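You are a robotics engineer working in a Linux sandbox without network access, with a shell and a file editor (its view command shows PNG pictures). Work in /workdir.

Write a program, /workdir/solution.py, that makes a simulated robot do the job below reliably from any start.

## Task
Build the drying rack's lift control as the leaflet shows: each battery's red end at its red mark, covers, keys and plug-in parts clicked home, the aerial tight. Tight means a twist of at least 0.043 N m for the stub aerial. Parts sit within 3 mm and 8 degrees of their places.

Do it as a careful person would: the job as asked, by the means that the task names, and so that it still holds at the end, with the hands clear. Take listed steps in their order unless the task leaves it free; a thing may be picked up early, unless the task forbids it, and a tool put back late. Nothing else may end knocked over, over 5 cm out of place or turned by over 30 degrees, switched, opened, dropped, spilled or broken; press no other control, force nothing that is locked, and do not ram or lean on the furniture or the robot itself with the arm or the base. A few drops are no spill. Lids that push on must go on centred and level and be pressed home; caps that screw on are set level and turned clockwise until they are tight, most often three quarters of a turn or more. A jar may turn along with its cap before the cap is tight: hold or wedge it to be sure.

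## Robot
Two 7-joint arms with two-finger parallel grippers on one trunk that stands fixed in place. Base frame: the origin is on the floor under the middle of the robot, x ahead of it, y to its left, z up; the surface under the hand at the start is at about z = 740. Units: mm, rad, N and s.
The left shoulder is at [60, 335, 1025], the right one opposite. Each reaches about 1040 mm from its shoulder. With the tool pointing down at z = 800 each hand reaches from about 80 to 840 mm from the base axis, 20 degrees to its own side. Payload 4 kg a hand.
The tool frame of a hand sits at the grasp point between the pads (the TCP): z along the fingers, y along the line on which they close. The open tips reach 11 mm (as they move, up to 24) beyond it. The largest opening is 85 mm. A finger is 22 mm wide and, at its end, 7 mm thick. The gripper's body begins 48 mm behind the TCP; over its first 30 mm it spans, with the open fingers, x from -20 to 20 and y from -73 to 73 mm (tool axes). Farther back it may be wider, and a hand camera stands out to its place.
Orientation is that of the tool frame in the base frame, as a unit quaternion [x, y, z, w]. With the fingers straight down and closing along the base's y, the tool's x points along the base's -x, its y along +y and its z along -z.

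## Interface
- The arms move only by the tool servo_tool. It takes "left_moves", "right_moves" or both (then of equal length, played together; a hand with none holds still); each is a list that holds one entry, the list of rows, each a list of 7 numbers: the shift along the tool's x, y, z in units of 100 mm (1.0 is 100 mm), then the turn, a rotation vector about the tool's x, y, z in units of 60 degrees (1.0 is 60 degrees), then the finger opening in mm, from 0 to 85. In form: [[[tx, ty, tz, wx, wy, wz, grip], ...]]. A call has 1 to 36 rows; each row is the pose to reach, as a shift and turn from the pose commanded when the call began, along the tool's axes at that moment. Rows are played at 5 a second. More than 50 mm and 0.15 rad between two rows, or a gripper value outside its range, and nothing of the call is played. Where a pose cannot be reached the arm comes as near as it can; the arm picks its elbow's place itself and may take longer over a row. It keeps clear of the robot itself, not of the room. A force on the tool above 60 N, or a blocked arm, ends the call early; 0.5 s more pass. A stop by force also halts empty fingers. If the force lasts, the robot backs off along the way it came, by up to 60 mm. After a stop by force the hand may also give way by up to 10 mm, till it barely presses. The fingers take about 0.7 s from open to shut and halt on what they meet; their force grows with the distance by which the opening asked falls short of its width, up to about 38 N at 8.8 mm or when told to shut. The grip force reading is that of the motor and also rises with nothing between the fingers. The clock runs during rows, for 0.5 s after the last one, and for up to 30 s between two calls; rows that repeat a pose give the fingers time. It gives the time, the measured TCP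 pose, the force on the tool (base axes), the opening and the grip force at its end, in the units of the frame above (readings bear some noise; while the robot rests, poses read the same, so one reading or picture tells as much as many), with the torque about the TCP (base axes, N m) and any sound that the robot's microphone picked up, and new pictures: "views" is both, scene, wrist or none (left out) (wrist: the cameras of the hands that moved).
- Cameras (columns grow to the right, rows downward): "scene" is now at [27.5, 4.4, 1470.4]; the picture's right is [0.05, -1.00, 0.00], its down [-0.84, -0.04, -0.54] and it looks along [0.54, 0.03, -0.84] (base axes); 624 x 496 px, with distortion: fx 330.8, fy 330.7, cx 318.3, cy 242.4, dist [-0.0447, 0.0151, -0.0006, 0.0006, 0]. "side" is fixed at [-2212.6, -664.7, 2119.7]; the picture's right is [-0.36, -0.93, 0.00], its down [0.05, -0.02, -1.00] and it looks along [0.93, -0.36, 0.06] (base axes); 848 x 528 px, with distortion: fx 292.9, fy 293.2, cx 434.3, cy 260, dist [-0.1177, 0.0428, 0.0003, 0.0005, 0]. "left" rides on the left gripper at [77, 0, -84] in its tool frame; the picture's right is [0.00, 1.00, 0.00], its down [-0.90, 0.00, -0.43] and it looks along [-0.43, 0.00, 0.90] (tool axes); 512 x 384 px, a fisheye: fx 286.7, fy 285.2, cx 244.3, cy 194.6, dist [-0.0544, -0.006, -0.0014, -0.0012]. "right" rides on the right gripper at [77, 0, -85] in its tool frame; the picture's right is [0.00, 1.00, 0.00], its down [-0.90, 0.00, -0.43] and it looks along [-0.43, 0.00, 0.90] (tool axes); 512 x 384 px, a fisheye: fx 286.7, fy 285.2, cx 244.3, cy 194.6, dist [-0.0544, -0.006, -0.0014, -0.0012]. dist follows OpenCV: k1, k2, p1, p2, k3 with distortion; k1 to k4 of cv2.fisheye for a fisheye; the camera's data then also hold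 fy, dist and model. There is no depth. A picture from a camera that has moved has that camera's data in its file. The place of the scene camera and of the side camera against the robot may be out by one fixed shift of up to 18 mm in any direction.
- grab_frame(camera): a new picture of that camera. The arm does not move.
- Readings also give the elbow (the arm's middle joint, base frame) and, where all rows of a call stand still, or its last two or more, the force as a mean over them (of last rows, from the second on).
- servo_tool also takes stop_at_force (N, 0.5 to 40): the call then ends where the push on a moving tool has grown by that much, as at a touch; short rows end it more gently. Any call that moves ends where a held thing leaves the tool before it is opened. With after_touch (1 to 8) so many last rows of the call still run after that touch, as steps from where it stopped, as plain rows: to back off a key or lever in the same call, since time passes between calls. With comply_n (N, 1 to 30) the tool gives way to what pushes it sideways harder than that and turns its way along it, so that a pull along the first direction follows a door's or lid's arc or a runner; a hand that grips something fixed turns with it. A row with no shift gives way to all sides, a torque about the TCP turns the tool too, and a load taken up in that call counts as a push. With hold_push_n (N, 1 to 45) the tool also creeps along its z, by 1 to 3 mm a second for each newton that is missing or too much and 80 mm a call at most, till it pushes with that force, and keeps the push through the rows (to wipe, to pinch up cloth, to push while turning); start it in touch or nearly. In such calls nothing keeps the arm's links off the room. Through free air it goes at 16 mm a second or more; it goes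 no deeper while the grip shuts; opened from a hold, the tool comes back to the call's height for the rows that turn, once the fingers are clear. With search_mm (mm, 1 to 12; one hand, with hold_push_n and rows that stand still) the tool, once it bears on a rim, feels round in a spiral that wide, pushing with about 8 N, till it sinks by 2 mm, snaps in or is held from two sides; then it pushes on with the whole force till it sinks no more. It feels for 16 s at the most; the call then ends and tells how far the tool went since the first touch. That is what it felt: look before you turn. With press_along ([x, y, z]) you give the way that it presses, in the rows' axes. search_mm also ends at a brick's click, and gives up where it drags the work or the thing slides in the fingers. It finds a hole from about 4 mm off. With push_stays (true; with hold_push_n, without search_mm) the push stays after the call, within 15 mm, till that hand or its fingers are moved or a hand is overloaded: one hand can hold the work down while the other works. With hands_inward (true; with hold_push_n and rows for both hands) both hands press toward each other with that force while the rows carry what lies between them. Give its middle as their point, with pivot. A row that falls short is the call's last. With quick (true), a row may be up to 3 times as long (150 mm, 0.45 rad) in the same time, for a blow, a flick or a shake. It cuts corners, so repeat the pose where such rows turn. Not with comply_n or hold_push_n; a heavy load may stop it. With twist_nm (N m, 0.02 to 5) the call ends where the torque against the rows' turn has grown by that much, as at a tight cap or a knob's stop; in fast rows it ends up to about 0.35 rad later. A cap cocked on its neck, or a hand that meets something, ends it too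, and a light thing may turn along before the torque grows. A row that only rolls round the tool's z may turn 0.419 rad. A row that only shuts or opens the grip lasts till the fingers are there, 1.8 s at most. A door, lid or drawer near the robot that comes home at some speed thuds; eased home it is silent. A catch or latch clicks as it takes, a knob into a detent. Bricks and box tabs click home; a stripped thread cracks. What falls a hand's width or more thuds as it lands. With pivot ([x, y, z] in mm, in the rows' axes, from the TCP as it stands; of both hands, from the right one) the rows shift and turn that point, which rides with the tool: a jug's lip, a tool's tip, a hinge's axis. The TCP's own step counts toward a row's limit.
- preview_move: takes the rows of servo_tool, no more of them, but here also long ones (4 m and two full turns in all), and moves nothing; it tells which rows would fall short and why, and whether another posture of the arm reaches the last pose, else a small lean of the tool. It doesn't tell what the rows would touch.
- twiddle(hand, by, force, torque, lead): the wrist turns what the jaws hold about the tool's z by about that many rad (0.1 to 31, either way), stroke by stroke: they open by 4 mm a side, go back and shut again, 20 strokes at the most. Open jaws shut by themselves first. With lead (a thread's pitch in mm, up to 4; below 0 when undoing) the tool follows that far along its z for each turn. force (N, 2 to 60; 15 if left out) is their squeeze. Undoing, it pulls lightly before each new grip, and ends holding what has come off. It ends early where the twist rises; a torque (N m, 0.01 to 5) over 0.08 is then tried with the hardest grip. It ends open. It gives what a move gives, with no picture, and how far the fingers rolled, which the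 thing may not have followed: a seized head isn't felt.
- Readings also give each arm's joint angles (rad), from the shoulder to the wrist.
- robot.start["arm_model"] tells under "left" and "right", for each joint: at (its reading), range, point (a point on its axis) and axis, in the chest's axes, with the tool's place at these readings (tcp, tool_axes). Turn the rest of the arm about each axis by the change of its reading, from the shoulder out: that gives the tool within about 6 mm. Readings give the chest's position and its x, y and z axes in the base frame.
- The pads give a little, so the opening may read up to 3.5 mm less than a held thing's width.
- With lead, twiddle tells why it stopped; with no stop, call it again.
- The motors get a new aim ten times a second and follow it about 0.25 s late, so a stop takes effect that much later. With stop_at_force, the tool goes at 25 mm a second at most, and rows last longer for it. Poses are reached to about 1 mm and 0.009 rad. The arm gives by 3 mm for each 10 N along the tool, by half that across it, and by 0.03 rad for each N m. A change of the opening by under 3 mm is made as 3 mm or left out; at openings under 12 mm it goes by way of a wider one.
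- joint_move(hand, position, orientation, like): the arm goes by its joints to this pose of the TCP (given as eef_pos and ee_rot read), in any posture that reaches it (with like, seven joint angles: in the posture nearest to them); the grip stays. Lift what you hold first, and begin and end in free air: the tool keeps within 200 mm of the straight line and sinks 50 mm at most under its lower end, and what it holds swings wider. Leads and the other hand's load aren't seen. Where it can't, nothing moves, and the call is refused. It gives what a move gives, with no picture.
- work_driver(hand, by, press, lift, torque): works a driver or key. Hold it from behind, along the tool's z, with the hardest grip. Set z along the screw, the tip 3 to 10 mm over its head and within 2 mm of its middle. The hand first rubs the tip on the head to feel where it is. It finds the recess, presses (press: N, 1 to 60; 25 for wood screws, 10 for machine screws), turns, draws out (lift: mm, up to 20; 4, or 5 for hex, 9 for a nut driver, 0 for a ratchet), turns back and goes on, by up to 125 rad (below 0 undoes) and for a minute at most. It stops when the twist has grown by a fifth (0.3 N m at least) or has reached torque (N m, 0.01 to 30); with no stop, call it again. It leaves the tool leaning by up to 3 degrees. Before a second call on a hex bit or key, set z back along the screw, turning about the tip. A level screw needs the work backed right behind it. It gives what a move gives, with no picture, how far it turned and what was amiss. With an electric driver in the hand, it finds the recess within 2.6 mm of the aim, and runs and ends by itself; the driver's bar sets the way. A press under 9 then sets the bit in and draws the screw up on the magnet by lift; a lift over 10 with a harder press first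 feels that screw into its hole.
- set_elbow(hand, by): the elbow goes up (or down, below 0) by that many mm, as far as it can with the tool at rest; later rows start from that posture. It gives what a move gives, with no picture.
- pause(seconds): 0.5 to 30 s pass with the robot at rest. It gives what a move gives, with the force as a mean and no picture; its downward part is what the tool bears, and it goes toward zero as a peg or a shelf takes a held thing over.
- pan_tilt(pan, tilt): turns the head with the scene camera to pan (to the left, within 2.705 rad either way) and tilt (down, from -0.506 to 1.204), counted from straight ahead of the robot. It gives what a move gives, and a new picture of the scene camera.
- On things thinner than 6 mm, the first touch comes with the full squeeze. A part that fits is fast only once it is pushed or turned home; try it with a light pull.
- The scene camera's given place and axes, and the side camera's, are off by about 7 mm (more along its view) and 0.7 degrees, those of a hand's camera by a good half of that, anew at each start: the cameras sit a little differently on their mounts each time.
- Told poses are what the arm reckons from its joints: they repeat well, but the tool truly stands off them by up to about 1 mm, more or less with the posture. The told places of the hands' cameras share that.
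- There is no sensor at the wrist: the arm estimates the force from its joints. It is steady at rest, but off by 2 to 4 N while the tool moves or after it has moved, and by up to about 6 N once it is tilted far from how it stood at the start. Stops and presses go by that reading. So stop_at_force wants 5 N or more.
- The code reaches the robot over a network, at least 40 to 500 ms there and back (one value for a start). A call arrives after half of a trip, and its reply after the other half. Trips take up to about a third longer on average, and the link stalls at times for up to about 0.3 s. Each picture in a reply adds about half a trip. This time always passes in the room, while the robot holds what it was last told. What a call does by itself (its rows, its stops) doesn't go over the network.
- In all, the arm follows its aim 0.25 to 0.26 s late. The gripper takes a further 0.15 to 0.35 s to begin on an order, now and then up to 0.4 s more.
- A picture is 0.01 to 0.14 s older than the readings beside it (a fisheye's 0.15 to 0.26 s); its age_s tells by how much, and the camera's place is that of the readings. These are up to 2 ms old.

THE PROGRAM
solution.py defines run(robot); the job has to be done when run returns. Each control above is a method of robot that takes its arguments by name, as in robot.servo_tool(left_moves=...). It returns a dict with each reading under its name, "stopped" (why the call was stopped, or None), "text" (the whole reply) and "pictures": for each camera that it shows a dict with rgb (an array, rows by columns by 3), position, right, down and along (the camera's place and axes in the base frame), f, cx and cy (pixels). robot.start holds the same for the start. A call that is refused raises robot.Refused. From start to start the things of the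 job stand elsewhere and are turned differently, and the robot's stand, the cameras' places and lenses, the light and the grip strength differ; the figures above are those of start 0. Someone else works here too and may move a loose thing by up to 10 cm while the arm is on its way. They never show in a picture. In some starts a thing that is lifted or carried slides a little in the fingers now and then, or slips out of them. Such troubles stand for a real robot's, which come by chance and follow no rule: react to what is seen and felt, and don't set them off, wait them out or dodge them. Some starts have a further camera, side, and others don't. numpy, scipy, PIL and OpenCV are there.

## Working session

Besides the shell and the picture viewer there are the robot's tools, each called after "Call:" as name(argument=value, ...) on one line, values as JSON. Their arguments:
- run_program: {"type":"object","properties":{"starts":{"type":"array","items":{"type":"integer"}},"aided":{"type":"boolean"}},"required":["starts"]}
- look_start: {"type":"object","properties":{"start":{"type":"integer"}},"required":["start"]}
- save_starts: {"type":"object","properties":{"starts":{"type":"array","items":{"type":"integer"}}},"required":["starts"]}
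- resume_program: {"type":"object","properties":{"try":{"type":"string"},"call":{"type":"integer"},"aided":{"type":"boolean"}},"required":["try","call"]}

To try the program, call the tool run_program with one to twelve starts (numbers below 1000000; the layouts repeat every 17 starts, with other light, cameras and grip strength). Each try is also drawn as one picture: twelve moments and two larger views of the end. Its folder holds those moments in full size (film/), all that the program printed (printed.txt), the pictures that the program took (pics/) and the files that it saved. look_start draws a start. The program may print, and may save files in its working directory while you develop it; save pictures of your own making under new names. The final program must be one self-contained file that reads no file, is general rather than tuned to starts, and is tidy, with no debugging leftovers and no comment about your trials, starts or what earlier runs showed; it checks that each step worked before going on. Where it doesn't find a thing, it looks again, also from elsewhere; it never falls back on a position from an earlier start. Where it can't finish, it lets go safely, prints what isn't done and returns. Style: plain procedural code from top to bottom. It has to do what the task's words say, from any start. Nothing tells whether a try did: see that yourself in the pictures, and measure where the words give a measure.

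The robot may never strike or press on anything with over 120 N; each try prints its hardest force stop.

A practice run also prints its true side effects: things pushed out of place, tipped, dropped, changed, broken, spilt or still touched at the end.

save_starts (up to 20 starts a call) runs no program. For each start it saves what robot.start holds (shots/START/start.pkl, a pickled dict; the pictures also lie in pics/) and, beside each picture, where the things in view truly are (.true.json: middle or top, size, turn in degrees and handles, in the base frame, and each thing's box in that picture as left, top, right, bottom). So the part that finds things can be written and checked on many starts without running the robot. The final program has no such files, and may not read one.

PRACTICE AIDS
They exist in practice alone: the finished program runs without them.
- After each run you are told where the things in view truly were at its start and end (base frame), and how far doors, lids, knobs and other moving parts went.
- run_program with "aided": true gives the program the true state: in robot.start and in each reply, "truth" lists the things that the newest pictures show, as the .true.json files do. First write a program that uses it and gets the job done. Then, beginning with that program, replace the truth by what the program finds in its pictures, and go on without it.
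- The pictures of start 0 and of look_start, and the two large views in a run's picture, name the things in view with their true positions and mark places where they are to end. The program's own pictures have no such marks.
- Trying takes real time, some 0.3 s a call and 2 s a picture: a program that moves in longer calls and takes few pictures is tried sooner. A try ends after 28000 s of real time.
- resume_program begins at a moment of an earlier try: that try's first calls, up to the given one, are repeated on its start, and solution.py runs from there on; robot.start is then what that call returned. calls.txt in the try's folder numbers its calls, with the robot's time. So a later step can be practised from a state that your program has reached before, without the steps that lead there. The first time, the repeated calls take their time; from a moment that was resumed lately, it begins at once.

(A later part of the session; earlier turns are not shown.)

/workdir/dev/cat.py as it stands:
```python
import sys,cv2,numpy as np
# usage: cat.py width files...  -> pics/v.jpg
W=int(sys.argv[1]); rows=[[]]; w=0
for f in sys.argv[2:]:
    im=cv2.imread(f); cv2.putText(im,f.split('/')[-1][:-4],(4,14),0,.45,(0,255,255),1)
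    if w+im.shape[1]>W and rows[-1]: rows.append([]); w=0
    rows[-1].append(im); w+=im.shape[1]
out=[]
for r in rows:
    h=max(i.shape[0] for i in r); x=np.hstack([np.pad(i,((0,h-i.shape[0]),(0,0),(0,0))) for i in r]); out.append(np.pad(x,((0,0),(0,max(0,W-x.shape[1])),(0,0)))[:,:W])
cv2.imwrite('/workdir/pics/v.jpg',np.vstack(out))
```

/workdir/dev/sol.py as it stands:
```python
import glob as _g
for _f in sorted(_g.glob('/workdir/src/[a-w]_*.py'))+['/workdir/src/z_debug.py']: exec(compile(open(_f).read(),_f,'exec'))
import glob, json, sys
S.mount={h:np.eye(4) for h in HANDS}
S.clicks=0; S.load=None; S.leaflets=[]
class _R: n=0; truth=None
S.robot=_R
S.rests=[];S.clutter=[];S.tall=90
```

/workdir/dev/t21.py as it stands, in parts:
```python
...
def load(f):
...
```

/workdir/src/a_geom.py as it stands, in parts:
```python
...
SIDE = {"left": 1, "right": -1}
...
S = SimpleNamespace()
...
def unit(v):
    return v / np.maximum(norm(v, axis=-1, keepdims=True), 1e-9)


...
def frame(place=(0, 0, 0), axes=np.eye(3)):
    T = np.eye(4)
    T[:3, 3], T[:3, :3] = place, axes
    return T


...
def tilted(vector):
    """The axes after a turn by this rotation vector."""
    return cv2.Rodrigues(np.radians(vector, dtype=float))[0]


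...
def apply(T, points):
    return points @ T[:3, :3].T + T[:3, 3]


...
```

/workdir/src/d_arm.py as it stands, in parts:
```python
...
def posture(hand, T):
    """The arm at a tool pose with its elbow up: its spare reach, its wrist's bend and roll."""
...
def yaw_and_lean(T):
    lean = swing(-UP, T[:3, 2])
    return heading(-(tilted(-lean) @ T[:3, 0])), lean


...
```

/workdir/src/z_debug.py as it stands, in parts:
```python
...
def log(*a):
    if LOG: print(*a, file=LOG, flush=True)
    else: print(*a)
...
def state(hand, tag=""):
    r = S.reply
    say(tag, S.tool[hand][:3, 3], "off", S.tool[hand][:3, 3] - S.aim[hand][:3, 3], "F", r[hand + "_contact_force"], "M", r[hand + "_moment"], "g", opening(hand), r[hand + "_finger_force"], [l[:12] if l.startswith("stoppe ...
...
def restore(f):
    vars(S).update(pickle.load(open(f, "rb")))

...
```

```bash
cd /workdir; grep -n "leant\|blocked\|heard" runs/029_start*/log.txt | cut -c1-420 | grep -v snap; sed -n 700,712p runs/029_start2/log.txt | cut -c1-200; cd dev; cat t25.py; python3 t25.py 029_start2 | cut -c1-200 | grep -i leaflet
```

```text
runs/029_start2/log.txt:707:  #492 servo l 22  [407.6, -21.3, 805.4] F [0.0, 0.3, 0.6] g 16.0 el [390, 351, 1285] q [-0.   0.9 -0.7  1.8 -0.1  0.5 -1.6] the left upper arm leant on something, up to 68 N stopped in row 2 (left hand): the arm was blocked (upper arm on something outside); the commanded pose is now the measured one
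  #486 servo l 8  [411.0, -11.0, 812.1] F [-0.4, 0.3, 0.4] g 27.5 el [351, 286, 1326] q [ 0.2  0.8 -0.3  1.8 -0.7  0.6 -1.1]
  #487 grab_frame {'camera': 'left'}
  relocate green 0.76 shift [-0.52 -1.17  0.  ] turn [-0.   -0.   -0.05] z 8.0 ERR [-1.3 -1.5 -0.6] tilt 90
  #488 servo l 2  [410.8, -12.8, 789.1] F [0.3, -0.7, 0.8] g 27.5 el [367, 285, 1309] q [ 0.2  0.8 -0.4  1.9 -0.7  0.6 -1. ]
  #489 servo l 6 {'stop_at_force': 12} [410.9, -12.6, 766.5] F [-0.2, -0.7, 1.3] g 27.5 el [382, 286, 1292] q [ 0.2  0.9 -0.4  1.9 -0.7  0.5 -1. ]
  #490 servo l 6  [410.7, -12.6, 766.8] F [-0.5, -1.1, 2.4] g 16.0 el [382, 286, 1292] q [ 0.2  0.9 -0.4  1.9 -0.7  0.5 -1. ]
  #491 servo l 4  [410.5, -12.2, 796.6] F [0.0, -0.5, -0.8] g 16.0 el [361, 285, 1315] q [ 0.2  0.8 -0.4  1.9 -0.7  0.6 -1. ]
  #492 servo l 22  [407.6, -21.3, 805.4] F [0.0, 0.3, 0.6] g 16.0 el [390, 351, 1285] q [-0.   0.9 -0.7  1.8 -0.1  0.5 -1.6] the left upper arm leant on something, up to 68 N stopped in row 2 (left ha
  #493 servo l 20  [427.9, -98.2, 793.7] F [-2.5, -0.9, 0.6] g 16.0 el [36, -41, 1221] q [ 1.7  1.1  0.6  1.6  0.8  0.7 -2.3]
  #494 servo l 2  [428.0, -98.0, 775.2] F [-1.5, -0.1, -0.2] g 16.0 el [35, -49, 1206] q [ 1.7  1.1  0.6  1.6  0.8  0.7 -2.3]
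  #495 servo l 11 {'stop_at_force': 8} [428.2, -98.1, 763.2] F [-1.9, 0.3, 1.4] g 16.0 el [33, -54, 1194] q [ 1.7  1.1  0.6  1.6  0.8  0.7 -2.3] stopped in row 11 (left hand): the force on the tool ch
  #496 servo l 4  [428.2, -97.9, 763.2] F [-1.5, -0.2, 0.9] g 26.4 el [32, -54, 1195] q [ 1.7  1.1  0.6  1.6  0.8  0.7 -2.3]
  #497 servo l 7  [428.0, -98.3, 817.9] F [-0.8, -0.5, -1.2] g 26.4 el [40, -30, 1242] q [ 1.6  1.   0.5  1.6  0.8  0.8 -2.3]
from sol import *
import os
# when did things move without being the one handled
for run in sys.argv[1:]:
    last={}; out=[]
    for f in sorted(glob.glob('../runs/%s/[0-9]*_*.pkl'%run),key=lambda f:int(os.path.basename(f).split('_')[0])):
        d=pickle.load(open(f,'rb'))
        for t in d['truth'] or []:
            k=TRUE_KIND.get(t['name'],t['name'])
            if k=='battery' or k in [a for a,_ in d['taken']] or (d['todo'] and k==d['todo'][0]): last.pop(k,None); continue
            if k in last and norm(np.subtract(t['centre'],last[k][1]))>(2.5 if k!='shell' else 3.5):
                out.append('%s %s -> %s %s'%(k,last[k][0],os.path.basename(f)[:-4],np.subtract(t['centre'],last[k][1])))
            last[k]=(os.path.basename(f)[:-4],t['centre'])
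    print(run); print('\n'.join('  '+o for o in out))
  control leaflet 461_follow_shell -> 469_inspect_green [ 18. -18.   0.]
  control leaflet 565_relocate_shell -> 592_inspect_red [-173.  -55.  -71.]
```

```bash
cd /workdir; grep -n "#4[56][0-9] \|#47[0-3] " runs/029_start2/log.txt | cut -c1-170; cd dev; python3 t25.py 029_start1 029_start3 028_start0 028_start1 028_start2 028_start3| cut -c1-200; python3 - <<'E'
import pickle,glob
d=pickle.load(open('../runs/029_start2/461_follow_shell.pkl','rb'))
for t in d['truth']:
    if 'leaf' in t['name']: print(t)
E
```

```text
646:  #450 servo r 4  [627.0, -331.7, 798.1] F [-2.8, 0.1, 1.4] g 20.1 el [380, -407, 1287] q [-0.2  0.9 -0.4  1.4  0.4  1.   0.7]
647:  #451 servo r 15  [595.2, -90.2, 825.7] F [-0.4, 0.1, 1.3] g 20.1 el [358, -215, 1299] q [ 0.4  0.9 -0.1  1.3  0.1  1.  -0.8]
648:  #452 grab_frame {'camera': 'right'}
652:  #453 servo r 4  [595.9, -90.6, 806.5] F [-1.2, 0.5, 3.2] g 20.1 el [363, -212, 1292] q [ 0.4  0.9 -0.1  1.3  0.1  1.  -0.8]
654:  #454 servo r 12 {'stop_at_force': 8} [595.4, -90.4, 803.1] F [-2.1, 0.8, 2.0] g 20.1 el [364, -211, 1291] q [ 0.4  0.9 -0.1  1.3  0.1  1.  -0.8] stopped in row 7 (r
656:  #455 servo r 1  [595.7, -90.4, 806.3] F [-1.5, 1.0, 1.7] g 20.1 el [363, -211, 1292] q [ 0.4  0.9 -0.1  1.3  0.1  1.  -0.8]
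657:  #456 servo r 1  [596.6, -90.6, 807.6] F [-2.1, 0.6, 1.4] g 20.1 el [363, -212, 1292] q [ 0.4  0.9 -0.1  1.3  0.1  1.  -0.8]
659:  #457 servo r 13 {'stop_at_force': 8} [595.9, -90.5, 798.2] F [-1.1, 0.1, 3.5] g 20.1 el [366, -210, 1288] q [ 0.4  0.9 -0.1  1.3  0.1  1.  -0.8] stopped in row 11 (
661:  #458 servo r 16 {'stop_at_force': 20} [596.4, -90.0, 798.2] F [-1.8, -0.7, 4.3] g 20.1 el [366, -209, 1288] q [ 0.4  0.9 -0.1  1.3  0.1  1.  -0.8] stopped in row 8 
663:  #459 servo r 4  [596.5, -91.1, 797.5] F [-0.6, 0.6, 2.5] g 25.2 el [366, -210, 1287] q [ 0.4  0.9 -0.1  1.3  0.1  0.9 -0.8]
664:  #460 servo r 6  [596.0, -91.1, 837.4] F [-1.7, 0.2, 1.4] g 25.2 el [352, -215, 1305] q [ 0.4  0.8 -0.1  1.3  0.1  1.  -0.8]
665:  #461 grab_frame {'camera': 'right'}
667:  #462 servo r 5  [597.3, -90.6, 817.7] F [-1.5, -0.5, 1.8] g 6.0 el [359, -212, 1296] q [ 0.4  0.9 -0.1  1.3  0.1  1.  -0.8]
668:  #463 servo r 18 {'stop_at_force': 25} [598.7, -90.1, 807.3] F [-2.6, -0.9, 2.2] g 6.0 el [363, -210, 1291] q [ 0.4  0.9 -0.1  1.3  0.1  1.  -0.8] heard: snap stoppe
670:  #464 servo r 3  [597.4, -90.4, 841.3] F [-0.9, 0.9, 0.8] g 6.0 el [351, -215, 1306] q [ 0.4  0.8 -0.1  1.2  0.1  1.  -0.8]
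672:  #465 servo r 18  [340.6, -318.7, 869.0] F [-2.2, -0.3, 1.1] g 6.0 el [159, -345, 1433] q [-0.1  0.2 -0.2  2.3  0.1  0.6 -0.1]
673:  #466 servo l 22  [604.8, -3.8, 820.4] F [-0.8, 0.0, -0.8] g 85.2 el [307, 66, 1240] q [ 0.8  1.  -0.   1.1  0.8  1.2  0.8]
674:  #467 grab_frame {'camera': 'left'}
675:  #468 servo l 32  [573.0, -17.4, 805.9] F [-0.5, -0.9, -0.7] g 85.2 el [313, 148, 1308] q [ 0.6  0.8  0.1  1.4 -0.2  0.7 -1. ]
676:  #469 grab_frame {'camera': 'left'}
680:  #470 servo l 27  [617.7, -4.0, 811.5] F [0.0, 0.2, 0.8] g 28.1 el [406, 204, 1228] q [ 0.4  1.1 -0.5  0.9  0.4  1.2  1.4]
681:  #471 grab_frame {'camera': 'left'}
683:  #472 servo l 2  [617.6, -5.6, 789.0] F [-0.2, 0.7, 0.8] g 28.1 el [411, 201, 1217] q [ 0.4  1.1 -0.5  0.9  0.4  1.2  1.4]
684:  #473 servo l 6 {'stop_at_force': 12} [617.2, -5.6, 766.6] F [-0.3, 0.6, 0.4] g 28.1 el [416, 199, 1207] q [ 0.4  1.1 -0.5  1.   0.5  1.1  1.4]
029_start1
  control leaflet 373_hold_wheel -> 417_inspect_wheel [4. 4. 0.]
029_start3

028_start0
  control leaflet 352_relocate_shell -> 356_follow_shell [3. 1. 0.]
  control leaflet 416_follow_shell -> 451_hold_green [2. 2. 0.]
028_start1

028_start2
  shell 056_hold_battery -> 107_hold_battery [4. 3. 0.]
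  shell 153_relocate_shell -> 204_hold_battery [2. 6. 0.]
028_start3
  buzzer 077_follow_shell -> 126_inspect_board [ 65. -75.   0.]
  wheel 086_relocate_board -> 126_inspect_board [11.  0.  0.]
  radio 151_relocate_buzzer -> 157_hold_buzzer [5. 0. 0.]
  green 518_relocate_shell -> 524_follow_shell [ 2. -4.  0.]
  shell 602_relocate_wheel -> 638_inspect_wheel [-1. 17.  0.]
  green 602_relocate_wheel -> 638_inspect_wheel [  2. -11.   0.]
  shell 786_follow_shell -> 797_inspect_wheel [  2. -14.   0.]
{'name': 'control leaflet', 'centre': [618.0, 131.0, 887.0], 'size': [420.0, 126.0, 293.0], 'yaw': -45.0, 'tilt': 0, 'foot_top_z': [740.0, 1033.0]}
```

```bash
cd /workdir/runs/029_start2; ls | grep -v "\.jpg\|\.pkl"; ls film pics | head -30; sed -n 465,470p calls.txt | cut -c1-300; cd /workdir/dev; python3 - <<'E'
from sol import *
restore('../runs/029_start2/state09.pkl')
print(S.desk.round(2), S.foot,S.wall,S.ends)
for p in S.leaflets: print(apply(inv(S.desk),p.V).round(0).tolist())
c=np.array([618,131,740.]); print(apply(inv(S.desk),c))
print(S.tool)
E
```

```text
calls.txt
film
film.png
log.txt
pics
printed.txt
solution.py
film:
00_0s.png
01_55s.png
02_96s.png
03_207s.png
04_321s.png
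05_500s.png
06_703s.png
07_972s.png
08_1206s.png
09_1493s.png
10_1744s.png
11_2095s.png

pics:
000_left.json
000_left.png
000_right.json
000_right.png
000_scene.json
000_scene.png
002_left.json
002_left.png
004_right.json
004_right.png
011_left.json
011_left.png
014_left.json
014_left.png
018_left.json
465 1186.8 s servo_tool
466 1191.8 s servo_tool
467 1191.8 s grab_frame
468 1199.1 s servo_tool
469 1199.2 s grab_frame
470 1206.2 s servo_tool
[[  0.71   0.71   0.   106.  ]
 [ -0.71   0.71   0.   106.  ]
 [  0.     0.     1.   739.47]
 [  0.     0.     0.     1.  ]] 316.78383797157335 436.78383797157335 [ 101.82 1207.74]
[[-2000.0, 427.0, -500.0], [2000.0, 427.0, -500.0], [2000.0, 727.0, -500.0], [-2000.0, 727.0, -500.0], [-2000.0, 427.0, 1500.0], [2000.0, 427.0, 1500.0], [2000.0, 727.0, 1500.0], [-2000.0, 727.0, 1500.0]]
[[132.0, 313.0, 0.0], [556.0, 313.0, 0.0], [556.0, 452.0, -56.0], [132.0, 452.0, -56.0], [132.0, 436.0, 306.0], [556.0, 436.0, 306.0], [556.0, 575.0, 250.0], [132.0, 575.0, 250.0]]
[[710.0, 313.0, 0.0], [1144.0, 313.0, 0.0], [1144.0, 452.0, -56.0], [710.0, 452.0, -56.0], [710.0, 436.0, 306.0], [1144.0, 436.0, 306.0], [1144.0, 575.0, 250.0], [710.0, 575.0, 250.0]]
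[344.36 379.72   0.53]
{'left': array([[  0.71,  -0.7 ,   0.  , 339.1 ],
       [ -0.7 ,  -0.71,   0.  , 318.6 ],
       [  0.  ,  -0.  ,  -1.  , 869.  ],
       [  0.  ,   0.  ,   0.  ,   1.  ]]), 'right': array([[  0.93,  -0.36,   0.01, 597.4 ],
       [ -0.36,  -0.93,  -0.  , -90.4 ],
       [  0.01,  -0.  ,  -1.  , 841.3 ],
       [  0.  ,   0.  ,   0.  ,   1.  ]])}
```

```bash
cd /workdir; grep -l "leant" runs/*/log.txt; cd dev; export OMP_NUM_THREADS=1 OPENBLAS_NUM_THREADS=1; cat > t29.py <<'E'
from sol import *
import re
for run in sorted(glob.glob('../runs/'+sys.argv[1])):
    restore(run+'/state.pkl'); D=inv(S.desk); out=[]; jumps=[]; last={}
    for l in open(run+'/log.txt'):
        m=re.match(r'\s+#(\d+) (\w+) ([lr]) .*?\[([-\d., ]+)\] F .* el \[([-\d, ]+)\] q \[([^\]]+)\]',l)
        if not m: continue
        el=np.array(eval(m[5]),float); p=np.array(eval(m[4])); q=np.array(m[6].split(),float)
        d=S.wall-apply(D,el)[1]
        out.append((round(d),int(m[1]),m[3]))
    out.sort(); print(run[8:],'wall-shoulder %.0f'%(S.wall-apply(D,np.array([60,335,0]))[1]),out[:7])
E
python3 t29.py '02[6-9]*'; python3 - <<'E'
import pickle,numpy as np
d=pickle.load(open('../shots/0/start.pkl','rb'))
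for h in ('left','right'):
    m=d['arm_model'][h]; print(h, m if not isinstance(m,dict) else {k:v for k,v in m.items()})
E
```

```text
runs/009_start0/log.txt
runs/020_start0/log.txt
runs/021_start0/log.txt
runs/029_start2/log.txt
026_start0 wall-shoulder 358 [(185, 13, 'l'), (195, 84, 'l'), (196, 83, 'l'), (198, 82, 'l'), (198, 85, 'l'), (201, 80, 'l'), (211, 50, 'l')]
027_start0 wall-shoulder 358 [(182, 77, 'l'), (184, 75, 'l'), (184, 76, 'l'), (184, 78, 'l'), (184, 82, 'l'), (185, 13, 'l'), (185, 73, 'l')]
028_start0 wall-shoulder 358 [(102, 439, 'l'), (102, 440, 'l'), (104, 438, 'l'), (108, 436, 'l'), (109, 435, 'l'), (110, 441, 'l'), (157, 358, 'l')]
028_start1 wall-shoulder 364 [(155, 276, 'l'), (155, 277, 'l'), (157, 74, 'l'), (157, 275, 'l'), (158, 75, 'l'), (158, 278, 'l'), (160, 273, 'l')]
028_start2 wall-shoulder 307 [(159, 9, 'l'), (160, 267, 'l'), (160, 268, 'l'), (165, 266, 'l'), (165, 269, 'l'), (169, 264, 'l'), (173, 1077, 'l')]
028_start3 wall-shoulder 676 [(334, 642, 'r'), (335, 643, 'r'), (340, 739, 'r'), (340, 740, 'r'), (341, 350, 'r'), (341, 351, 'r'), (342, 641, 'r')]
029_start1 wall-shoulder 364 [(153, 75, 'l'), (153, 76, 'l'), (155, 376, 'l'), (155, 377, 'l'), (155, 378, 'l'), (157, 74, 'l'), (159, 78, 'l')]
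029_start2 wall-shoulder 307 [(63, 492, 'l'), (114, 489, 'l'), (114, 490, 'l'), (126, 488, 'l'), (130, 491, 'l'), (136, 486, 'l'), (152, 473, 'l')]
029_start3 wall-shoulder 676 [(278, 544, 'r'), (278, 545, 'r'), (280, 543, 'r'), (285, 542, 'r'), (292, 546, 'r'), (308, 737, 'l'), (308, 738, 'l')]
left {'at': [-0.02356, 0.56182, -0.6901, 1.30987, 0.35238, 1.39277, 2.48866], 'range': [[-3.05433, 3.05433], [-2.19911, 2.19911], [-3.05433, 3.05433], [0.03491, 2.53073], [-3.05433, 3.05433], [-2.04204, 2.04204], [-3.05433, 3.05433]], 'point': [[60.0, 330.0, -128.4], [59.9, 335.4, 0.0], [171.8, 344.4, 178.0], [280.5, 342.0, 358.3], [440.2, 212.6, 323.2], [523.0, 149.3, 304.3], [522.7, 149.4, 136.8]], 'axis': [[0.0, 0.0, -1.0], [-0.0235, 0.9997, 0.0], [0.5326, 0.0125, 0.8463], [0.5204, 0.7837, -0.3391], [0.7823, -0.5968, -0.1786], [0.6066, 0.795, 0.0005], [-0.0009, 0.0013, -1.0]], 'slides': [False, False, False, False, False, False, False], 'tcp': [522.6, 149.5, -5.2], 'tool_axes': [[-1.0, -0.0012, 0.0009], [-0.0012, 1.0, 0.0013], [-0.0009, 0.0013, -1.0]]}
right {'at': [-0.31957, 0.51574, -0.88733, 1.5118, 0.40684, 1.30847, 2.53108], 'range': [[-3.05433, 3.05433], [-2.19911, 2.19911], [-3.05433, 3.05433], [0.03491, 2.53073], [-3.05433, 3.05433], [-2.04204, 2.04204], [-3.05433, 3.05433]], 'point': [[60.0, -330.0, -128.4], [58.3, -335.1, 0.0], [154.8, -373.8, 183.0], [250.5, -401.2, 368.5], [412.6, -280.7, 316.8], [496.3, -221.9, 289.3], [496.2, -221.7, 121.8]], 'axis': [[0.0, 0.0, 1.0], [0.3142, 0.9494, 0.0], [-0.4682, 0.155, -0.8699], [-0.442, 0.8114, 0.3824], [-0.7914, -0.5534, 0.2596], [-0.573, 0.8195, 0.0003], [0.0005, -0.0001, 1.0]], 'slides': [False, False, False, False, False, False, False], 'tcp': [496.1, -221.7, -20.2], 'tool_axes': [[-1.0, 0.0004, 0.0005], [0.0004, 1.0, 0.0001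], [-0.0005, 0.0001, -1.0]]}
```

```bash
cd /workdir/dev; export OMP_NUM_THREADS=1 OPENBLAS_NUM_THREADS=1; cat > fk.py <<'E'
from sol import *
import re
AM=pickle.load(open('../shots/0/start.pkl','rb'))['arm_model']
def fk(h,q):
    m=AM[h]; T=np.eye(4); J=[]
    for p,a,d in zip(m['point'],m['axis'],np.array(q)-m['at']):
        p=np.array(p)+[0,0,1025]; a=np.array(a); J.append((apply(T,p),T[:3,:3]@a))
        T=T@frame(p)@frame(axes=tilted(a*np.degrees(d)))@frame(-p)
    return T@frame(np.array(m['tcp'])+[0,0,1025],np.array(m['tool_axes']).T),J
def calls(run):
    for l in open(run+'/log.txt'):
        m=re.match(r'\s+#(\d+) (\w+) ([lr]) (\d*).*?\[([-\d., ]+)\] F .* el \[([-\d, ]+)\] q \[([^\]]+)\]',l)
        if m: yield int(m[1]),m[2],'left' if m[3]=='l' else 'right',np.array(eval(m[5])),np.array(eval(m[6]),float),np.array(m[7].split(),float),m[4]
E
cat > t30.py <<'E'
from fk import *
for run in sorted(glob.glob('../runs/'+sys.argv[1])):
    restore(run+'/state.pkl'); D=inv(S.desk); print(run[8:]); last={}; n=0; 
    for k,name,h,p,el,q,rows in calls(run):
        T,J=fk(h,q); T[:3,3]=p; a=posture(h,T)
        line=unit(a.wrist-J[1][0]); u=a.elbow-J[1][0]; v=el-J[1][0]; u-=line*(u@line); v-=line*(v@line)
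        sw=np.degrees(np.arctan2(np.cross(u,v)@line,u@v))*SIDE[h]
        d=S.wall-apply(D,el)[1]; dm=S.wall-apply(D,a.elbow)[1]
        if (h=='left' and d<150 and name=='servo' and int(rows)>6) or (h in last and abs(sw-last[h][0])>35 and name=='servo'):
            print('  #%d %s rows %s swivel %.0f -> %.0f wall %.0f model %.0f flex %.0f -> %.0f lean %.0f'%(k,h,rows,last[h][0],sw,d,dm,last[h][1],a.flex,norm(yaw_and_lean(T)[1])),q)
        last[h]=sw,a.flex
E
python3 t30.py '02[89]*'
```

```text
028_start0
  #319 right rows 27 swivel -15 -> 23 wall 524 model 560 flex 71 -> 65 lean 11 [ 0.5  0.8  0.5  1.1 -0.2  1.2 -1.1]
  #323 right rows 25 swivel -11 -> 29 wall 511 model 546 flex 56 -> 63 lean 22 [ 0.2  1.1  0.5  0.6 -0.2  1.2 -1.1]
  #338 left rows 29 swivel 2 -> 49 wall 664 model 478 flex 31 -> 12 lean 53 [ 1.7  1.2  0.9  1.6  0.2  0.6 -1.8]
  #360 left rows 25 swivel -30 -> 6 wall 271 model 248 flex 55 -> 62 lean 3 [ 0.5  0.9  0.1  1.3 -0.1  1.  -0.9]
  #363 left rows 25 swivel -28 -> 8 wall 277 model 248 flex 60 -> 60 lean 2 [ 0.5  0.9  0.2  1.3 -0.2  1.  -0.9]
  #369 left rows 25 swivel -28 -> 8 wall 278 model 248 flex 60 -> 60 lean 2 [ 0.5  0.9  0.2  1.3 -0.2  1.  -0.9]
  #379 left rows 32 swivel 3 -> -42 wall 157 model 268 flex 67 -> 40 lean 24 [ 0.2  1.2 -0.7  0.9  0.4  0.9  1.9]
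  #435 left rows 36 swivel 16 -> -29 wall 109 model 200 flex 25 -> 49 lean 55 [ 0.1  1.2 -0.5  1.2 -0.3  1.4  2.3]
  #441 left rows 7 swivel -29 -> -29 wall 110 model 203 flex 47 -> 50 lean 55 [ 0.1  1.2 -0.5  1.2 -0.3  1.4  2.3]
  #443 left rows 36 swivel -1 -> 41 wall 548 model 368 flex 47 -> 45 lean 1 [ 1.4  0.9  1.   1.8 -0.9  1.  -0.6]
  #468 right rows 32 swivel 2 -> -48 wall 497 model 463 flex 71 -> 51 lean 51 [ 0.2  1.4 -0.8  0.7 -0.   1.6  2.1]
  #475 right rows 36 swivel -10 -> 39 wall 512 model 547 flex 50 -> 43 lean 6 [ 1.2  0.9  0.9  1.4 -0.8  1.1 -0.7]
  #514 right rows 23 swivel 5 -> -44 wall 491 model 451 flex 67 -> 51 lean 52 [ 0.2  1.4 -0.6  0.7 -0.1  1.7  2.2]
028_start1
  #137 left rows 36 swivel -31 -> 8 wall 391 model 354 flex 70 -> 34 lean 11 [ 0.9  0.7  0.3  1.7 -0.3  0.6 -1.8]
  #212 right rows 6 swivel 10 -> -93 wall 448 model 436 flex 74 -> 70 lean 15 [ 0.5  1.3  0.1  0.6 -0.1  1.5  0.3]
  #214 right rows 4 swivel -93 -> 10 wall 453 model 475 flex -72 -> 75 lean 3 [ 0.5  1.2  0.1  0.5 -0.1  1.5  0.3]
  #228 right rows 19 swivel 10 -> -38 wall 528 model 489 flex 31 -> 55 lean 52 [ 0.1  1.4 -0.6  0.7 -0.1  1.7  2.3]
  #247 right rows 27 swivel 18 -> -20 wall 488 model 489 flex 60 -> 60 lean 1 [ 0.6  1.  -0.4  1.1  0.4  1.1  1.7]
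  #253 right rows 26 swivel 10 -> -28 wall 490 model 495 flex 66 -> 55 lean 3 [ 0.5  1.  -0.5  1.1  0.5  1.1  1.6]
  #257 right rows 27 swivel 15 -> -23 wall 491 model 489 flex 63 -> 60 lean 1 [ 0.5  1.  -0.4  1.1  0.4  1.1  1.7]
  #260 right rows 27 swivel 10 -> -26 wall 489 model 495 flex 66 -> 55 lean 3 [ 0.5  1.  -0.5  1.1  0.5  1.1  1.7]
  #411 left rows 25 swivel 24 -> -12 wall 233 model 256 flex 78 -> 58 lean 26 [ 0.4  1.1 -0.2  0.5 -0.2  1.3  1.1]
  #509 left rows 34 swivel -16 -> 27 wall 401 model 303 flex 58 -> 55 lean 8 [ 0.9  1.   0.6  1.3 -0.5  0.9 -1.8]
  #593 right rows 15 swivel -6 -> -41 wall 575 model 576 flex 13 -> 57 lean 8 [ 0.2  0.8 -0.9  1.4  0.6  1.1  0.4]
028_start2
  #232 right rows 23 swivel 20 -> -16 wall 550 model 532 flex 50 -> 79 lean 10 [-0.1  1.1 -0.1  0.5 -0.   1.4  1.1]
  #234 right rows 24 swivel -16 -> 20 wall 483 model 518 flex 79 -> 54 lean 25 [ 0.2  1.   0.5  0.9 -0.1  1.  -1. ]
  #406 right rows 21 swivel 10 -> -54 wall 661 model 522 flex 3 -> 46 lean 55 [-0.5  1.4 -0.9  1.3  0.1  1.2  2. ]
  #426 right rows 27 swivel 19 -> -17 wall 471 model 457 flex 53 -> 56 lean 1 [ 0.4  0.9 -0.3  1.3  0.3  1.   1.7]
  #531 right rows 27 swivel -15 -> 24 wall 500 model 571 flex 65 -> 46 lean 16 [ 0.6  0.7  0.6  1.3 -0.3  1.  -1.1]
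  #613 right rows 31 swivel 10 -> -26 wall 601 model 532 flex 34 -> 42 lean 55 [-0.3  1.2 -0.5  1.3 -0.4  1.2  2.3]
  #620 right rows 36 swivel -12 -> 31 wall 470 model 530 flex 41 -> 40 lean 3 [ 0.9  0.8  0.8  1.7 -0.7  0.9 -0.9]
  #627 right rows 31 swivel 7 -> -30 wall 486 model 462 flex 36 -> 63 lean 4 [ 0.3  1.  -0.7  1.3  0.6  1.1  1.5]
  #633 right rows 27 swivel 7 -> -29 wall 476 model 462 flex 59 -> 52 lean 1 [ 0.3  1.  -0.6  1.3  0.6  1.   1.5]
  #637 right rows 27 swivel 17 -> -21 wall 472 model 462 flex 52 -> 52 lean 2 [ 0.4  0.9 -0.4  1.3  0.4  1.   1.7]
  #640 right rows 26 swivel 12 -> -25 wall 475 model 454 flex 56 -> 58 lean 2 [ 0.3  1.  -0.5  1.3  0.5  1.   1.6]
  #648 right rows 27 swivel 14 -> -24 wall 475 model 469 flex 56 -> 48 lean 4 [ 0.3  0.9 -0.5  1.3  0.5  1.   1.6]
  #699 right rows 27 swivel -14 -> 21 wall 503 model 561 flex 63 -> 50 lean 15 [ 0.5  0.7  0.5  1.3 -0.2  1.  -1.1]
  #705 right rows 16 swivel 26 -> -9 wall 607 model 586 flex 56 -> 28 lean 38 [-0.3  1.  -0.1  1.  -0.1  0.5  0.4]
  #801 right rows 23 swivel 20 -> -16 wall 550 model 531 flex 50 -> 79 lean 10 [-0.1  1.1 -0.1  0.5 -0.   1.4  1.1]
  #803 right rows 24 swivel -16 -> 20 wall 483 model 517 flex 79 -> 54 lean 25 [ 0.2  1.   0.5  0.9 -0.1  1.  -1. ]
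  #951 right rows 33 swivel 16 -> -24 wall 551 model 548 flex 76 -> 35 lean 24 [ 0.3  0.7 -0.7  1.7  0.2  0.6  0.6]
  #966 right rows 23 swivel 19 -> -17 wall 552 model 532 flex 50 -> 79 lean 10 [-0.1  1.1 -0.1  0.5 -0.   1.4  1.1]
  #968 right rows 24 swivel -17 -> 19 wall 487 model 518 flex 79 -> 54 lean 25 [ 0.2  1.   0.5  0.9 -0.1  1.  -1. ]
  #982 left rows 33 swivel -11 -> 26 wall 322 model 267 flex 60 -> 59 lean 13 [ 0.8  1.2  0.5  0.7 -0.4  1.1 -2.1]
  #1085 right rows 22 swivel -19 -> 17 wall 417 model 429 flex 43 -> 75 lean 2 [ 0.5  1.1  0.3  0.8 -0.3  1.3 -2.1]
028_start3
  #260 right rows 36 swivel 12 -> -27 wall 429 model 503 flex 56 -> 60 lean 11 [ 0.3  0.7 -0.7  1.6  0.7  1.1  1.4]
  #347 right rows 9 swivel 12 -> -25 wall 377 model 408 flex 34 -> 6 lean 41 [-0.2  0.8 -0.5  2.1 -1.1  0.4 -0.6]
  #407 right rows 36 swivel -11 -> 29 wall 696 model 571 flex -2 -> 17 lean 30 [ 1.7  0.8  0.7  2.  -3.1 -0.3 -3. ]
  #494 left rows 27 swivel -19 -> 16 wall 442 model 412 flex 49 -> 50 lean 1 [ 0.8  0.9  0.4  1.4 -0.4  0.9 -1.6]
  #497 left rows 27 swivel -19 -> 16 wall 442 model 412 flex 49 -> 50 lean 1 [ 0.8  0.9  0.4  1.4 -0.4  0.9 -1.6]
  #500 left rows 27 swivel -20 -> 17 wall 442 model 412 flex 50 -> 50 lean 1 [ 0.8  0.9  0.4  1.4 -0.4  0.9 -1.6]
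029_start1
  #31 right rows 23 swivel -19 -> 16 wall 556 model 576 flex 68 -> 65 lean 8 [ 0.5  0.8  0.3  1.2 -0.1  1.1 -0.8]
  #140 left rows 36 swivel -37 -> 5 wall 365 model 340 flex 78 -> 37 lean 9 [ 0.8  0.7  0.1  1.7 -0.2  0.6 -1.9]
  #237 right rows 24 swivel -11 -> 28 wall 510 model 561 flex 80 -> 50 lean 26 [ 0.4  1.   0.6  0.8 -0.2  1.1 -1.1]
  #256 left rows 25 swivel 17 -> -18 wall 224 model 255 flex 76 -> 59 lean 26 [ 0.4  1.1 -0.3  0.5 -0.1  1.3  1.1]
  #285 right rows 36 swivel -10 -> 31 wall 477 model 508 flex 67 -> 44 lean 15 [ 0.9  1.   0.7  1.2 -0.6  0.9 -1.8]
  #293 right rows 6 swivel -21 -> -123 wall 457 model 431 flex 83 -> 65 lean 15 [ 0.4  1.3 -0.2  0.6  0.3  1.5  0.2]
  #295 right rows 4 swivel -123 -> -22 wall 461 model 471 flex 69 -> 72 lean 7 [ 0.4  1.2 -0.2  0.5  0.3  1.5  0.2]
  #313 right rows 36 swivel -15 -> -54 wall 608 model 529 flex 15 -> 50 lean 52 [-0.2  1.4 -0.9  0.9  0.1  1.5  2. ]
  #320 right rows 36 swivel -16 -> 30 wall 506 model 541 flex 48 -> 57 lean 15 [ 0.8  0.9  0.7  1.5 -0.8  1.2 -1. ]
  #339 right rows 27 swivel 17 -> -23 wall 488 model 488 flex 64 -> 60 lean 1 [ 0.5  1.  -0.4  1.1  0.4  1.1  1.7]
  #342 right rows 27 swivel 10 -> -27 wall 489 model 495 flex 66 -> 56 lean 3 [ 0.5  1.  -0.5  1.1  0.5  1.1  1.7]
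  #346 right rows 27 swivel 15 -> -22 wall 488 model 488 flex 64 -> 60 lean 1 [ 0.5  1.  -0.4  1.1  0.4  1.1  1.7]
  #349 right rows 27 swivel 11 -> -27 wall 488 model 494 flex 66 -> 56 lean 3 [ 0.5  1.  -0.5  1.1  0.5  1.1  1.7]
  #353 right rows 27 swivel 16 -> -22 wall 487 model 488 flex 64 -> 60 lean 1 [ 0.5  1.  -0.4  1.1  0.4  1.1  1.7]
  #408 right rows 24 swivel -9 -> 28 wall 510 model 546 flex 80 -> 60 lean 22 [ 0.4  1.   0.6  0.9 -0.2  1.1 -1.1]
  #460 right rows 24 swivel -8 -> 29 wall 509 model 546 flex 80 -> 61 lean 22 [ 0.4  1.   0.6  0.9 -0.2  1.1 -1.1]
  #558 left rows 31 swivel 13 -> -32 wall 230 model 357 flex 19 -> 38 lean 12 [ 0.4  0.9 -0.7  1.5  0.9  0.9  1.2]
  #611 left rows 32 swivel 6 -> -33 wall 225 model 347 flex 14 -> 47 lean 8 [ 0.4  1.  -0.8  1.4  0.9  1.   1.2]
  #645 right rows 20 swivel 6 -> -36 wall 586 model 514 flex 12 -> 47 lean 59 [-0.1  1.3 -0.7  1.1 -0.2  1.4  2.1]
  #651 right rows 36 swivel -12 -> 31 wall 507 model 539 flex 47 -> 56 lean 10 [ 1.   0.9  0.8  1.5 -0.8  1.2 -1. ]
  #679 right rows 2 swivel -0 -> -114 wall 482 model 466 flex 67 -> 71 lean 10 [ 0.3  1.3 -0.   0.5 -0.1  1.2  0.4]
  #680 right rows 6 swivel -114 -> -3 wall 479 model 480 flex 71 -> 62 lean 15 [ 0.3  1.3 -0.   0.5 -0.1  1.1  0.4]
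  #697 right rows 24 swivel -8 -> 29 wall 508 model 547 flex 80 -> 60 lean 22 [ 0.4  1.   0.6  0.9 -0.2  1.1 -1.1]
  #724 right rows 6 swivel -8 -> -123 wall 483 model 466 flex 65 -> 83 lean 10 [ 0.3  1.3 -0.1  0.5  0.   1.2  0.4]
  #727 right rows 6 swivel -123 -> -8 wall 486 model 485 flex -83 -> 68 lean 15 [ 0.3  1.3 -0.1  0.4  0.   1.2  0.4]
  #806 right rows 18 swivel -5 -> -120 wall 494 model 469 flex 62 -> 83 lean 11 [ 0.3  1.3 -0.3  0.5  0.2  1.2  0.3]
  #808 right rows 4 swivel -120 -> -14 wall 493 model 511 flex 83 -> 57 lean 21 [ 0.3  1.2 -0.3  0.3  0.2  1.3  0.3]
  #822 right rows 24 swivel -9 -> 32 wall 512 model 555 flex 80 -> 65 lean 18 [ 0.4  1.   0.5  0.9 -0.2  1.1 -1.1]
  #840 left rows 25 swivel 11 -> -25 wall 228 model 270 flex 73 -> 62 lean 21 [ 0.4  1.1 -0.2  0.5 -0.1  1.3  1.1]
  #847 right rows 19 swivel 2 -> -118 wall 488 model 469 flex 62 -> 84 lean 10 [ 0.3  1.3 -0.1  0.4  0.   1.3  0.5]
  #850 right rows 6 swivel -119 -> -9 wall 483 model 480 flex -79 -> 63 lean 15 [ 0.3  1.3 -0.1  0.5  0.   1.1  0.4]
  #921 left rows 32 swivel 14 -> -34 wall 234 model 367 flex 12 -> 40 lean 14 [ 0.4  0.9 -0.7  1.4  0.9  1.   1.2]
029_start2
  #234 right rows 18 swivel 0 -> -51 wall 606 model 488 flex 24 -> 56 lean 55 [-0.3  1.4 -0.8  1.1  0.1  1.5  2.1]
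  #240 right rows 36 swivel -16 -> 30 wall 468 model 532 flex 54 -> 47 lean 10 [ 0.8  0.8  0.8  1.7 -0.8  1.1 -0.8]
  #253 right rows 34 swivel 11 -> -31 wall 494 model 485 flex 41 -> 51 lean 3 [ 0.2  0.9 -0.7  1.3  0.6  1.1  1.5]
  #259 right rows 27 swivel 8 -> -28 wall 484 model 454 flex 57 -> 60 lean 4 [ 0.3  1.  -0.6  1.4  0.6  1.   1.5]
  #263 right rows 26 swivel 17 -> -21 wall 479 model 467 flex 60 -> 51 lean 2 [ 0.3  0.9 -0.4  1.3  0.4  1.   1.6]
  #266 right rows 27 swivel 11 -> -26 wall 482 model 474 flex 54 -> 46 lean 4 [ 0.3  0.9 -0.5  1.3  0.5  1.   1.6]
  #274 right rows 26 swivel 19 -> -20 wall 479 model 468 flex 60 -> 51 lean 2 [ 0.4  0.9 -0.4  1.3  0.4  1.   1.7]
  #312 right rows 27 swivel -15 -> 25 wall 498 model 571 flex 65 -> 46 lean 16 [ 0.6  0.7  0.6  1.3 -0.3  1.  -1.1]
  #396 right rows 36 swivel 7 -> -38 wall 517 model 483 flex 56 -> 57 lean 1 [ 0.1  1.  -0.8  1.2  0.7  1.2  1.4]
  #401 right rows 36 swivel -19 -> 35 wall 465 model 550 flex 66 -> 67 lean 7 [ 0.4  0.9  0.8  1.2 -0.5  1.3 -1.8]
  #408 right rows 36 swivel 17 -> -28 wall 549 model 552 flex 56 -> 35 lean 22 [ 0.3  0.7 -0.7  1.7  0.3  0.6  0.5]
  #486 left rows 8 swivel -10 -> -16 wall 136 model 209 flex 9 -> 20 lean 34 [ 0.2  0.8 -0.3  1.8 -0.7  0.6 -1.1]
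  #492 left rows 22 swivel -14 -> -34 wall 63 model 213 flex 28 -> 22 lean 33 [-0.   0.9 -0.7  1.8 -0.1  0.5 -1.6]
  #493 left rows 20 swivel -34 -> 24 wall 590 model 498 flex 22 -> 11 lean 58 [ 1.7  1.1  0.6  1.6  0.8  0.7 -2.3]
  #499 left rows 32 swivel 14 -> -32 wall 207 model 337 flex 19 -> 44 lean 12 [ 0.5  0.9 -0.7  1.5  0.9  1.   1.1]
  #546 right rows 27 swivel 5 -> -41 wall 573 model 487 flex 83 -> 50 lean 54 [-0.2  1.3 -0.7  1.2 -0.1  1.3  2.2]
  #552 right rows 36 swivel -14 -> 29 wall 472 model 515 flex 52 -> 49 lean 10 [ 1.   0.8  0.8  1.7 -0.8  1.1 -0.9]
  #606 right rows 27 swivel -13 -> 26 wall 498 model 572 flex 65 -> 46 lean 16 [ 0.6  0.7  0.6  1.3 -0.3  1.  -1. ]
  #667 right rows 27 swivel -14 -> 25 wall 498 model 572 flex 65 -> 46 lean 16 [ 0.6  0.7  0.6  1.3 -0.3  1.  -1. ]
  #728 right rows 27 swivel -14 -> 25 wall 500 model 572 flex 65 -> 46 lean 16 [ 0.6  0.7  0.6  1.3 -0.3  1.  -1.1]
  #790 right rows 27 swivel -14 -> 25 wall 498 model 571 flex 65 -> 46 lean 16 [ 0.6  0.7  0.6  1.3 -0.3  1.  -1.1]
029_start3
  #95 left rows 30 swivel -13 -> 22 wall 471 model 430 flex 40 -> 46 lean 2 [ 0.9  0.8  0.6  1.6 -0.5  0.9 -1.6]
  #401 left rows 36 swivel -4 -> -43 wall 347 model 478 flex 70 -> 54 lean 3 [ 0.4  1.  -0.9  1.5  0.8  1.1  1.1]
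  #410 left rows 36 swivel -10 -> 39 wall 486 model 422 flex 50 -> 47 lean 7 [ 1.   0.9  0.8  1.4 -0.8  1.1 -1.4]
  #436 left rows 27 swivel -20 -> 15 wall 442 model 414 flex 50 -> 50 lean 1 [ 0.8  0.9  0.4  1.4 -0.4  0.9 -1.6]
  #488 right rows 36 swivel 18 -> -29 wall 385 model 436 flex 54 -> 86 lean 12 [ 0.7  1.1 -0.4  0.7  0.4  1.6  1.1]
  #491 right rows 35 swivel -28 -> 12 wall 492 model 457 flex 81 -> 49 lean 11 [ 1.   0.9  0.3  1.3 -0.5  0.9 -2.1]
  #531 right rows 18 swivel -15 -> 21 wall 660 model 565 flex 47 -> 43 lean 42 [ 1.5  0.9  0.6  1.7  0.3  0.9 -0.3]
  #542 right rows 31 swivel -15 -> -53 wall 285 model 363 flex 14 -> 30 lean 45 [-0.1  1.2 -1.   1.6  0.2  0.7  1.5]
  #600 left rows 20 swivel 8 -> -47 wall 319 model 347 flex 30 -> 35 lean 47 [-0.4  1.2 -0.9  1.7  0.1  0.8 -1.4]
  #631 right rows 26 swivel 2 -> -41 wall 400 model 419 flex 24 -> 9 lean 36 [-0.6  0.9 -0.9  2.1  0.1  0.3 -0.7]
  #669 left rows 26 swivel 14 -> -28 wall 379 model 370 flex 24 -> 28 lean 37 [-0.5  0.9 -0.6  1.7 -0.3  0.7 -0.2]
  #722 right rows 35 swivel 12 -> -24 wall 373 model 439 flex 56 -> 58 lean 12 [ 0.4  0.9 -0.5  1.3  0.6  1.2  1. ]
  #735 left rows 21 swivel 13 -> -50 wall 317 model 349 flex 10 -> 34 lean 46 [-0.4  1.2 -1.   1.7  0.2  0.8 -1.4]
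  #751 left rows 29 swivel -10 -> 28 wall 705 model 590 flex 54 -> 30 lean 55 [ 1.7  1.1  0.6  1.6  0.5  0.9 -2.2]
  #757 left rows 24 swivel 14 -> -24 wall 383 model 449 flex 30 -> 66 lean 13 [ 0.5  0.9 -0.6  1.4  0.4  1.2 -0.1]
  #770 right rows 33 swivel -12 -> 28 wall 487 model 439 flex 42 -> 47 lean 3 [ 1.   0.8  0.7  1.5 -0.6  1.  -1.7]
```

```bash
cd /workdir; cat src/x4_exp.py; grep -n "STEP" runs/029_start2/log.txt; cd dev; export OMP_NUM_THREADS=1 OPENBLAS_NUM_THREADS=1; grep -h "slide\|hold wheel\|hold plate" ../runs/029_start1/log.txt | grep -B1 "wheel\|plate" | grep -v "^--" | cut -c1-170 | head -30
```

```text
def run(robot):
    begin(Spy(robot)); S.table = 740.; S.things = []; S.hand = None; S.held = None
    first = draw_back(); find_desk(first); say(d6(S.desk), S.ends, S.foot)
    views = tour()
    say([(v.hand[0], *np.round(apply(inv(S.desk), camera(v)[:3, 3])).astype(int).tolist()) for v in views])
    pickle.dump(dict(first=pack(first), views=pack(views), truths=[robot.start["truth"]] + S.robot.truths, reply={k: v for k, v in S.reply.items() if k != "pictures"}), open("survey.pkl", "wb"))
61:STEP battery 42
98:STEP battery 65
134:STEP board 87
176:STEP buzzer 113
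208:STEP radio 133
247:STEP cover 158
283:STEP plate 180
327:STEP aerial 206
426:STEP wheel 281
671:STEP green 464
746:STEP yellow 518
819:STEP red 570
  slide [0.7, 0.7, 0.47, 0.44, 0.39, 0.68, 0.61]
  hold plate 0.70 shift [-0.5  -0.11 -0.03] turn [-0.07 -0.61  0.09] z 0.1 ERR [ 0.8  0.2 -0.4] tilt 0
  slide [0.66, 0.67, 0.45, 0.43, 0.37, 0.59, 0.6]
  hold plate 0.66 shift [-0.18  0.16 -0.03] turn [-0.02 -0.11  0.06] z 56.4 ERR [ 0.2  0.2 -0.2] tilt 0
  slide [0.7, 0.69, 0.54, 0.43, 0.42, 0.44, 0.63]
  hold plate 0.70 shift [-0.19 -0.33 -0.03] turn [-0.02  0.11 -0.01] z 42.1 ERR [0.8 0.4 0.5] tilt 0
  slide [0.63, 0.23, 0.62, 0.34, 0.34, 0.21, 0.61]
  hold plate 0.63 shift [ 1.1  -0.07 -0.01] turn [ 0.46  5.23 -0.46] z 57.5 ERR [ 0.3  0.1 -0.2] tilt 6
  slide [0.68, 0.69, 0.5, 0.43, 0.4, 0.67, 0.59]
  hold plate 0.68 shift [-0.23 -0.07 -0.02] turn [ 0.07 -0.43 -0.01] z 0.1 ERR [ 0.7  0.2 -0.5] tilt 0
  slide [0.67, 0.67, 0.64, 0.43, 0.38, 0.61, 0.62]
  hold plate 0.67 shift [-0.03 -0.34 -0.03] turn [-0.13 -0.1   0.04] z 56.8 ERR [0.6 0.1 0.2] tilt 0
  slide [0.69, 0.67, 0.51, 0.43, 0.43, 0.65, 0.63]
  hold plate 0.69 shift [ 0.05  0.11 -0.02] turn [ 0.03 -0.04  0.02] z 41.5 ERR [-0.2  0.6 -0.1] tilt 0
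  slide [0.36, 0.36, 0.38, 0.08, 0.27, 0.33, 0.32]
  hold wheel 0.36 shift [-0.17 -0.04  0.  ] turn [ 0.04  0.11 -0.01] z 0.0 ERR [ 1.   1.  -1.1] tilt 0
  slide [0.48, 0.49, 0.48, 0.04, 0.13, 0.62, 0.48]
  hold wheel 0.62 shift [ 1.34 -0.06  0.  ] turn [-0.02 -8.43  0.  ] z 56.0 ERR [ 0.2  0.2 -0.2] tilt 0
  slide [0.37, 0.37, 0.37, 0.11, 0.1, 0.39, 0.36]
  hold wheel 0.37 shift [0.47 0.06 0.  ] turn [-0.02 -0.09 -0.  ] z -0.0 ERR [ 1.3  0.2 -1.1] tilt 0
  slide [0.38, 0.44, 0.32, 0.3, 0.39, 0.53, 0.42]
  hold wheel 0.53 shift [-0.61  0.14  0.  ] turn [ 0.04 -8.39 -0.  ] z 57.5 ERR [ 0.4  0.3 -0.7] tilt 0
  slide [0.38, 0.38, 0.37, 0.1, 0.11, 0.38, 0.39]
  hold wheel 0.38 shift [ 0.45 -0.    0.  ] turn [ 0.   -0.04  0.  ] z 0.0 ERR [ 1.   0.7 -1.1] tilt 0
  slide [0.43, 0.43, 0.38, 0.17, 0.32, 0.64, 0.48]
  hold wheel 0.64 shift [-0.33  0.15  0.  ] turn [ 0.01 -8.52  0.  ] z 56.9 ERR [ 0.7  0.7 -1.3] tilt 0
  slide [0.37, 0.32, 0.34, 0.13, 0.13, 0.38, 0.41]
  hold wheel 0.37 shift [ 0.15 -0.18  0.  ] turn [-0.01  0.44 -0.  ] z -0.0 ERR [-0.1  0.6 -1.1] tilt 0
  slide [0.49, 0.41, 0.41, 0.09, 0.17, 0.47, 0.57]
  hold wheel 0.49 shift [ 0.16 -0.01  0.  ] turn [-0.03  0.08  0.  ] z 56.3 ERR [ 0.1  0.9 -0.8] tilt 1
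```

```bash
cd /workdir/runs/029_start1; ls *hold_wheel.jpg *hold_plate.jpg; cd /workdir; python3 dev/cat.py 1200 $(ls runs/029_start1/*hold_wheel.jpg | head -4) $(ls runs/029_start1/*hold_plate.jpg | head -2)
```

```text
197_hold_plate.jpg
201_hold_plate.jpg
203_hold_plate.jpg
217_hold_plate.jpg
268_hold_plate.jpg
272_hold_plate.jpg
274_hold_plate.jpg
370_hold_wheel.jpg
373_hold_wheel.jpg
424_hold_wheel.jpg
427_hold_wheel.jpg
476_hold_wheel.jpg
479_hold_wheel.jpg
530_hold_wheel.jpg
533_hold_wheel.jpg
```

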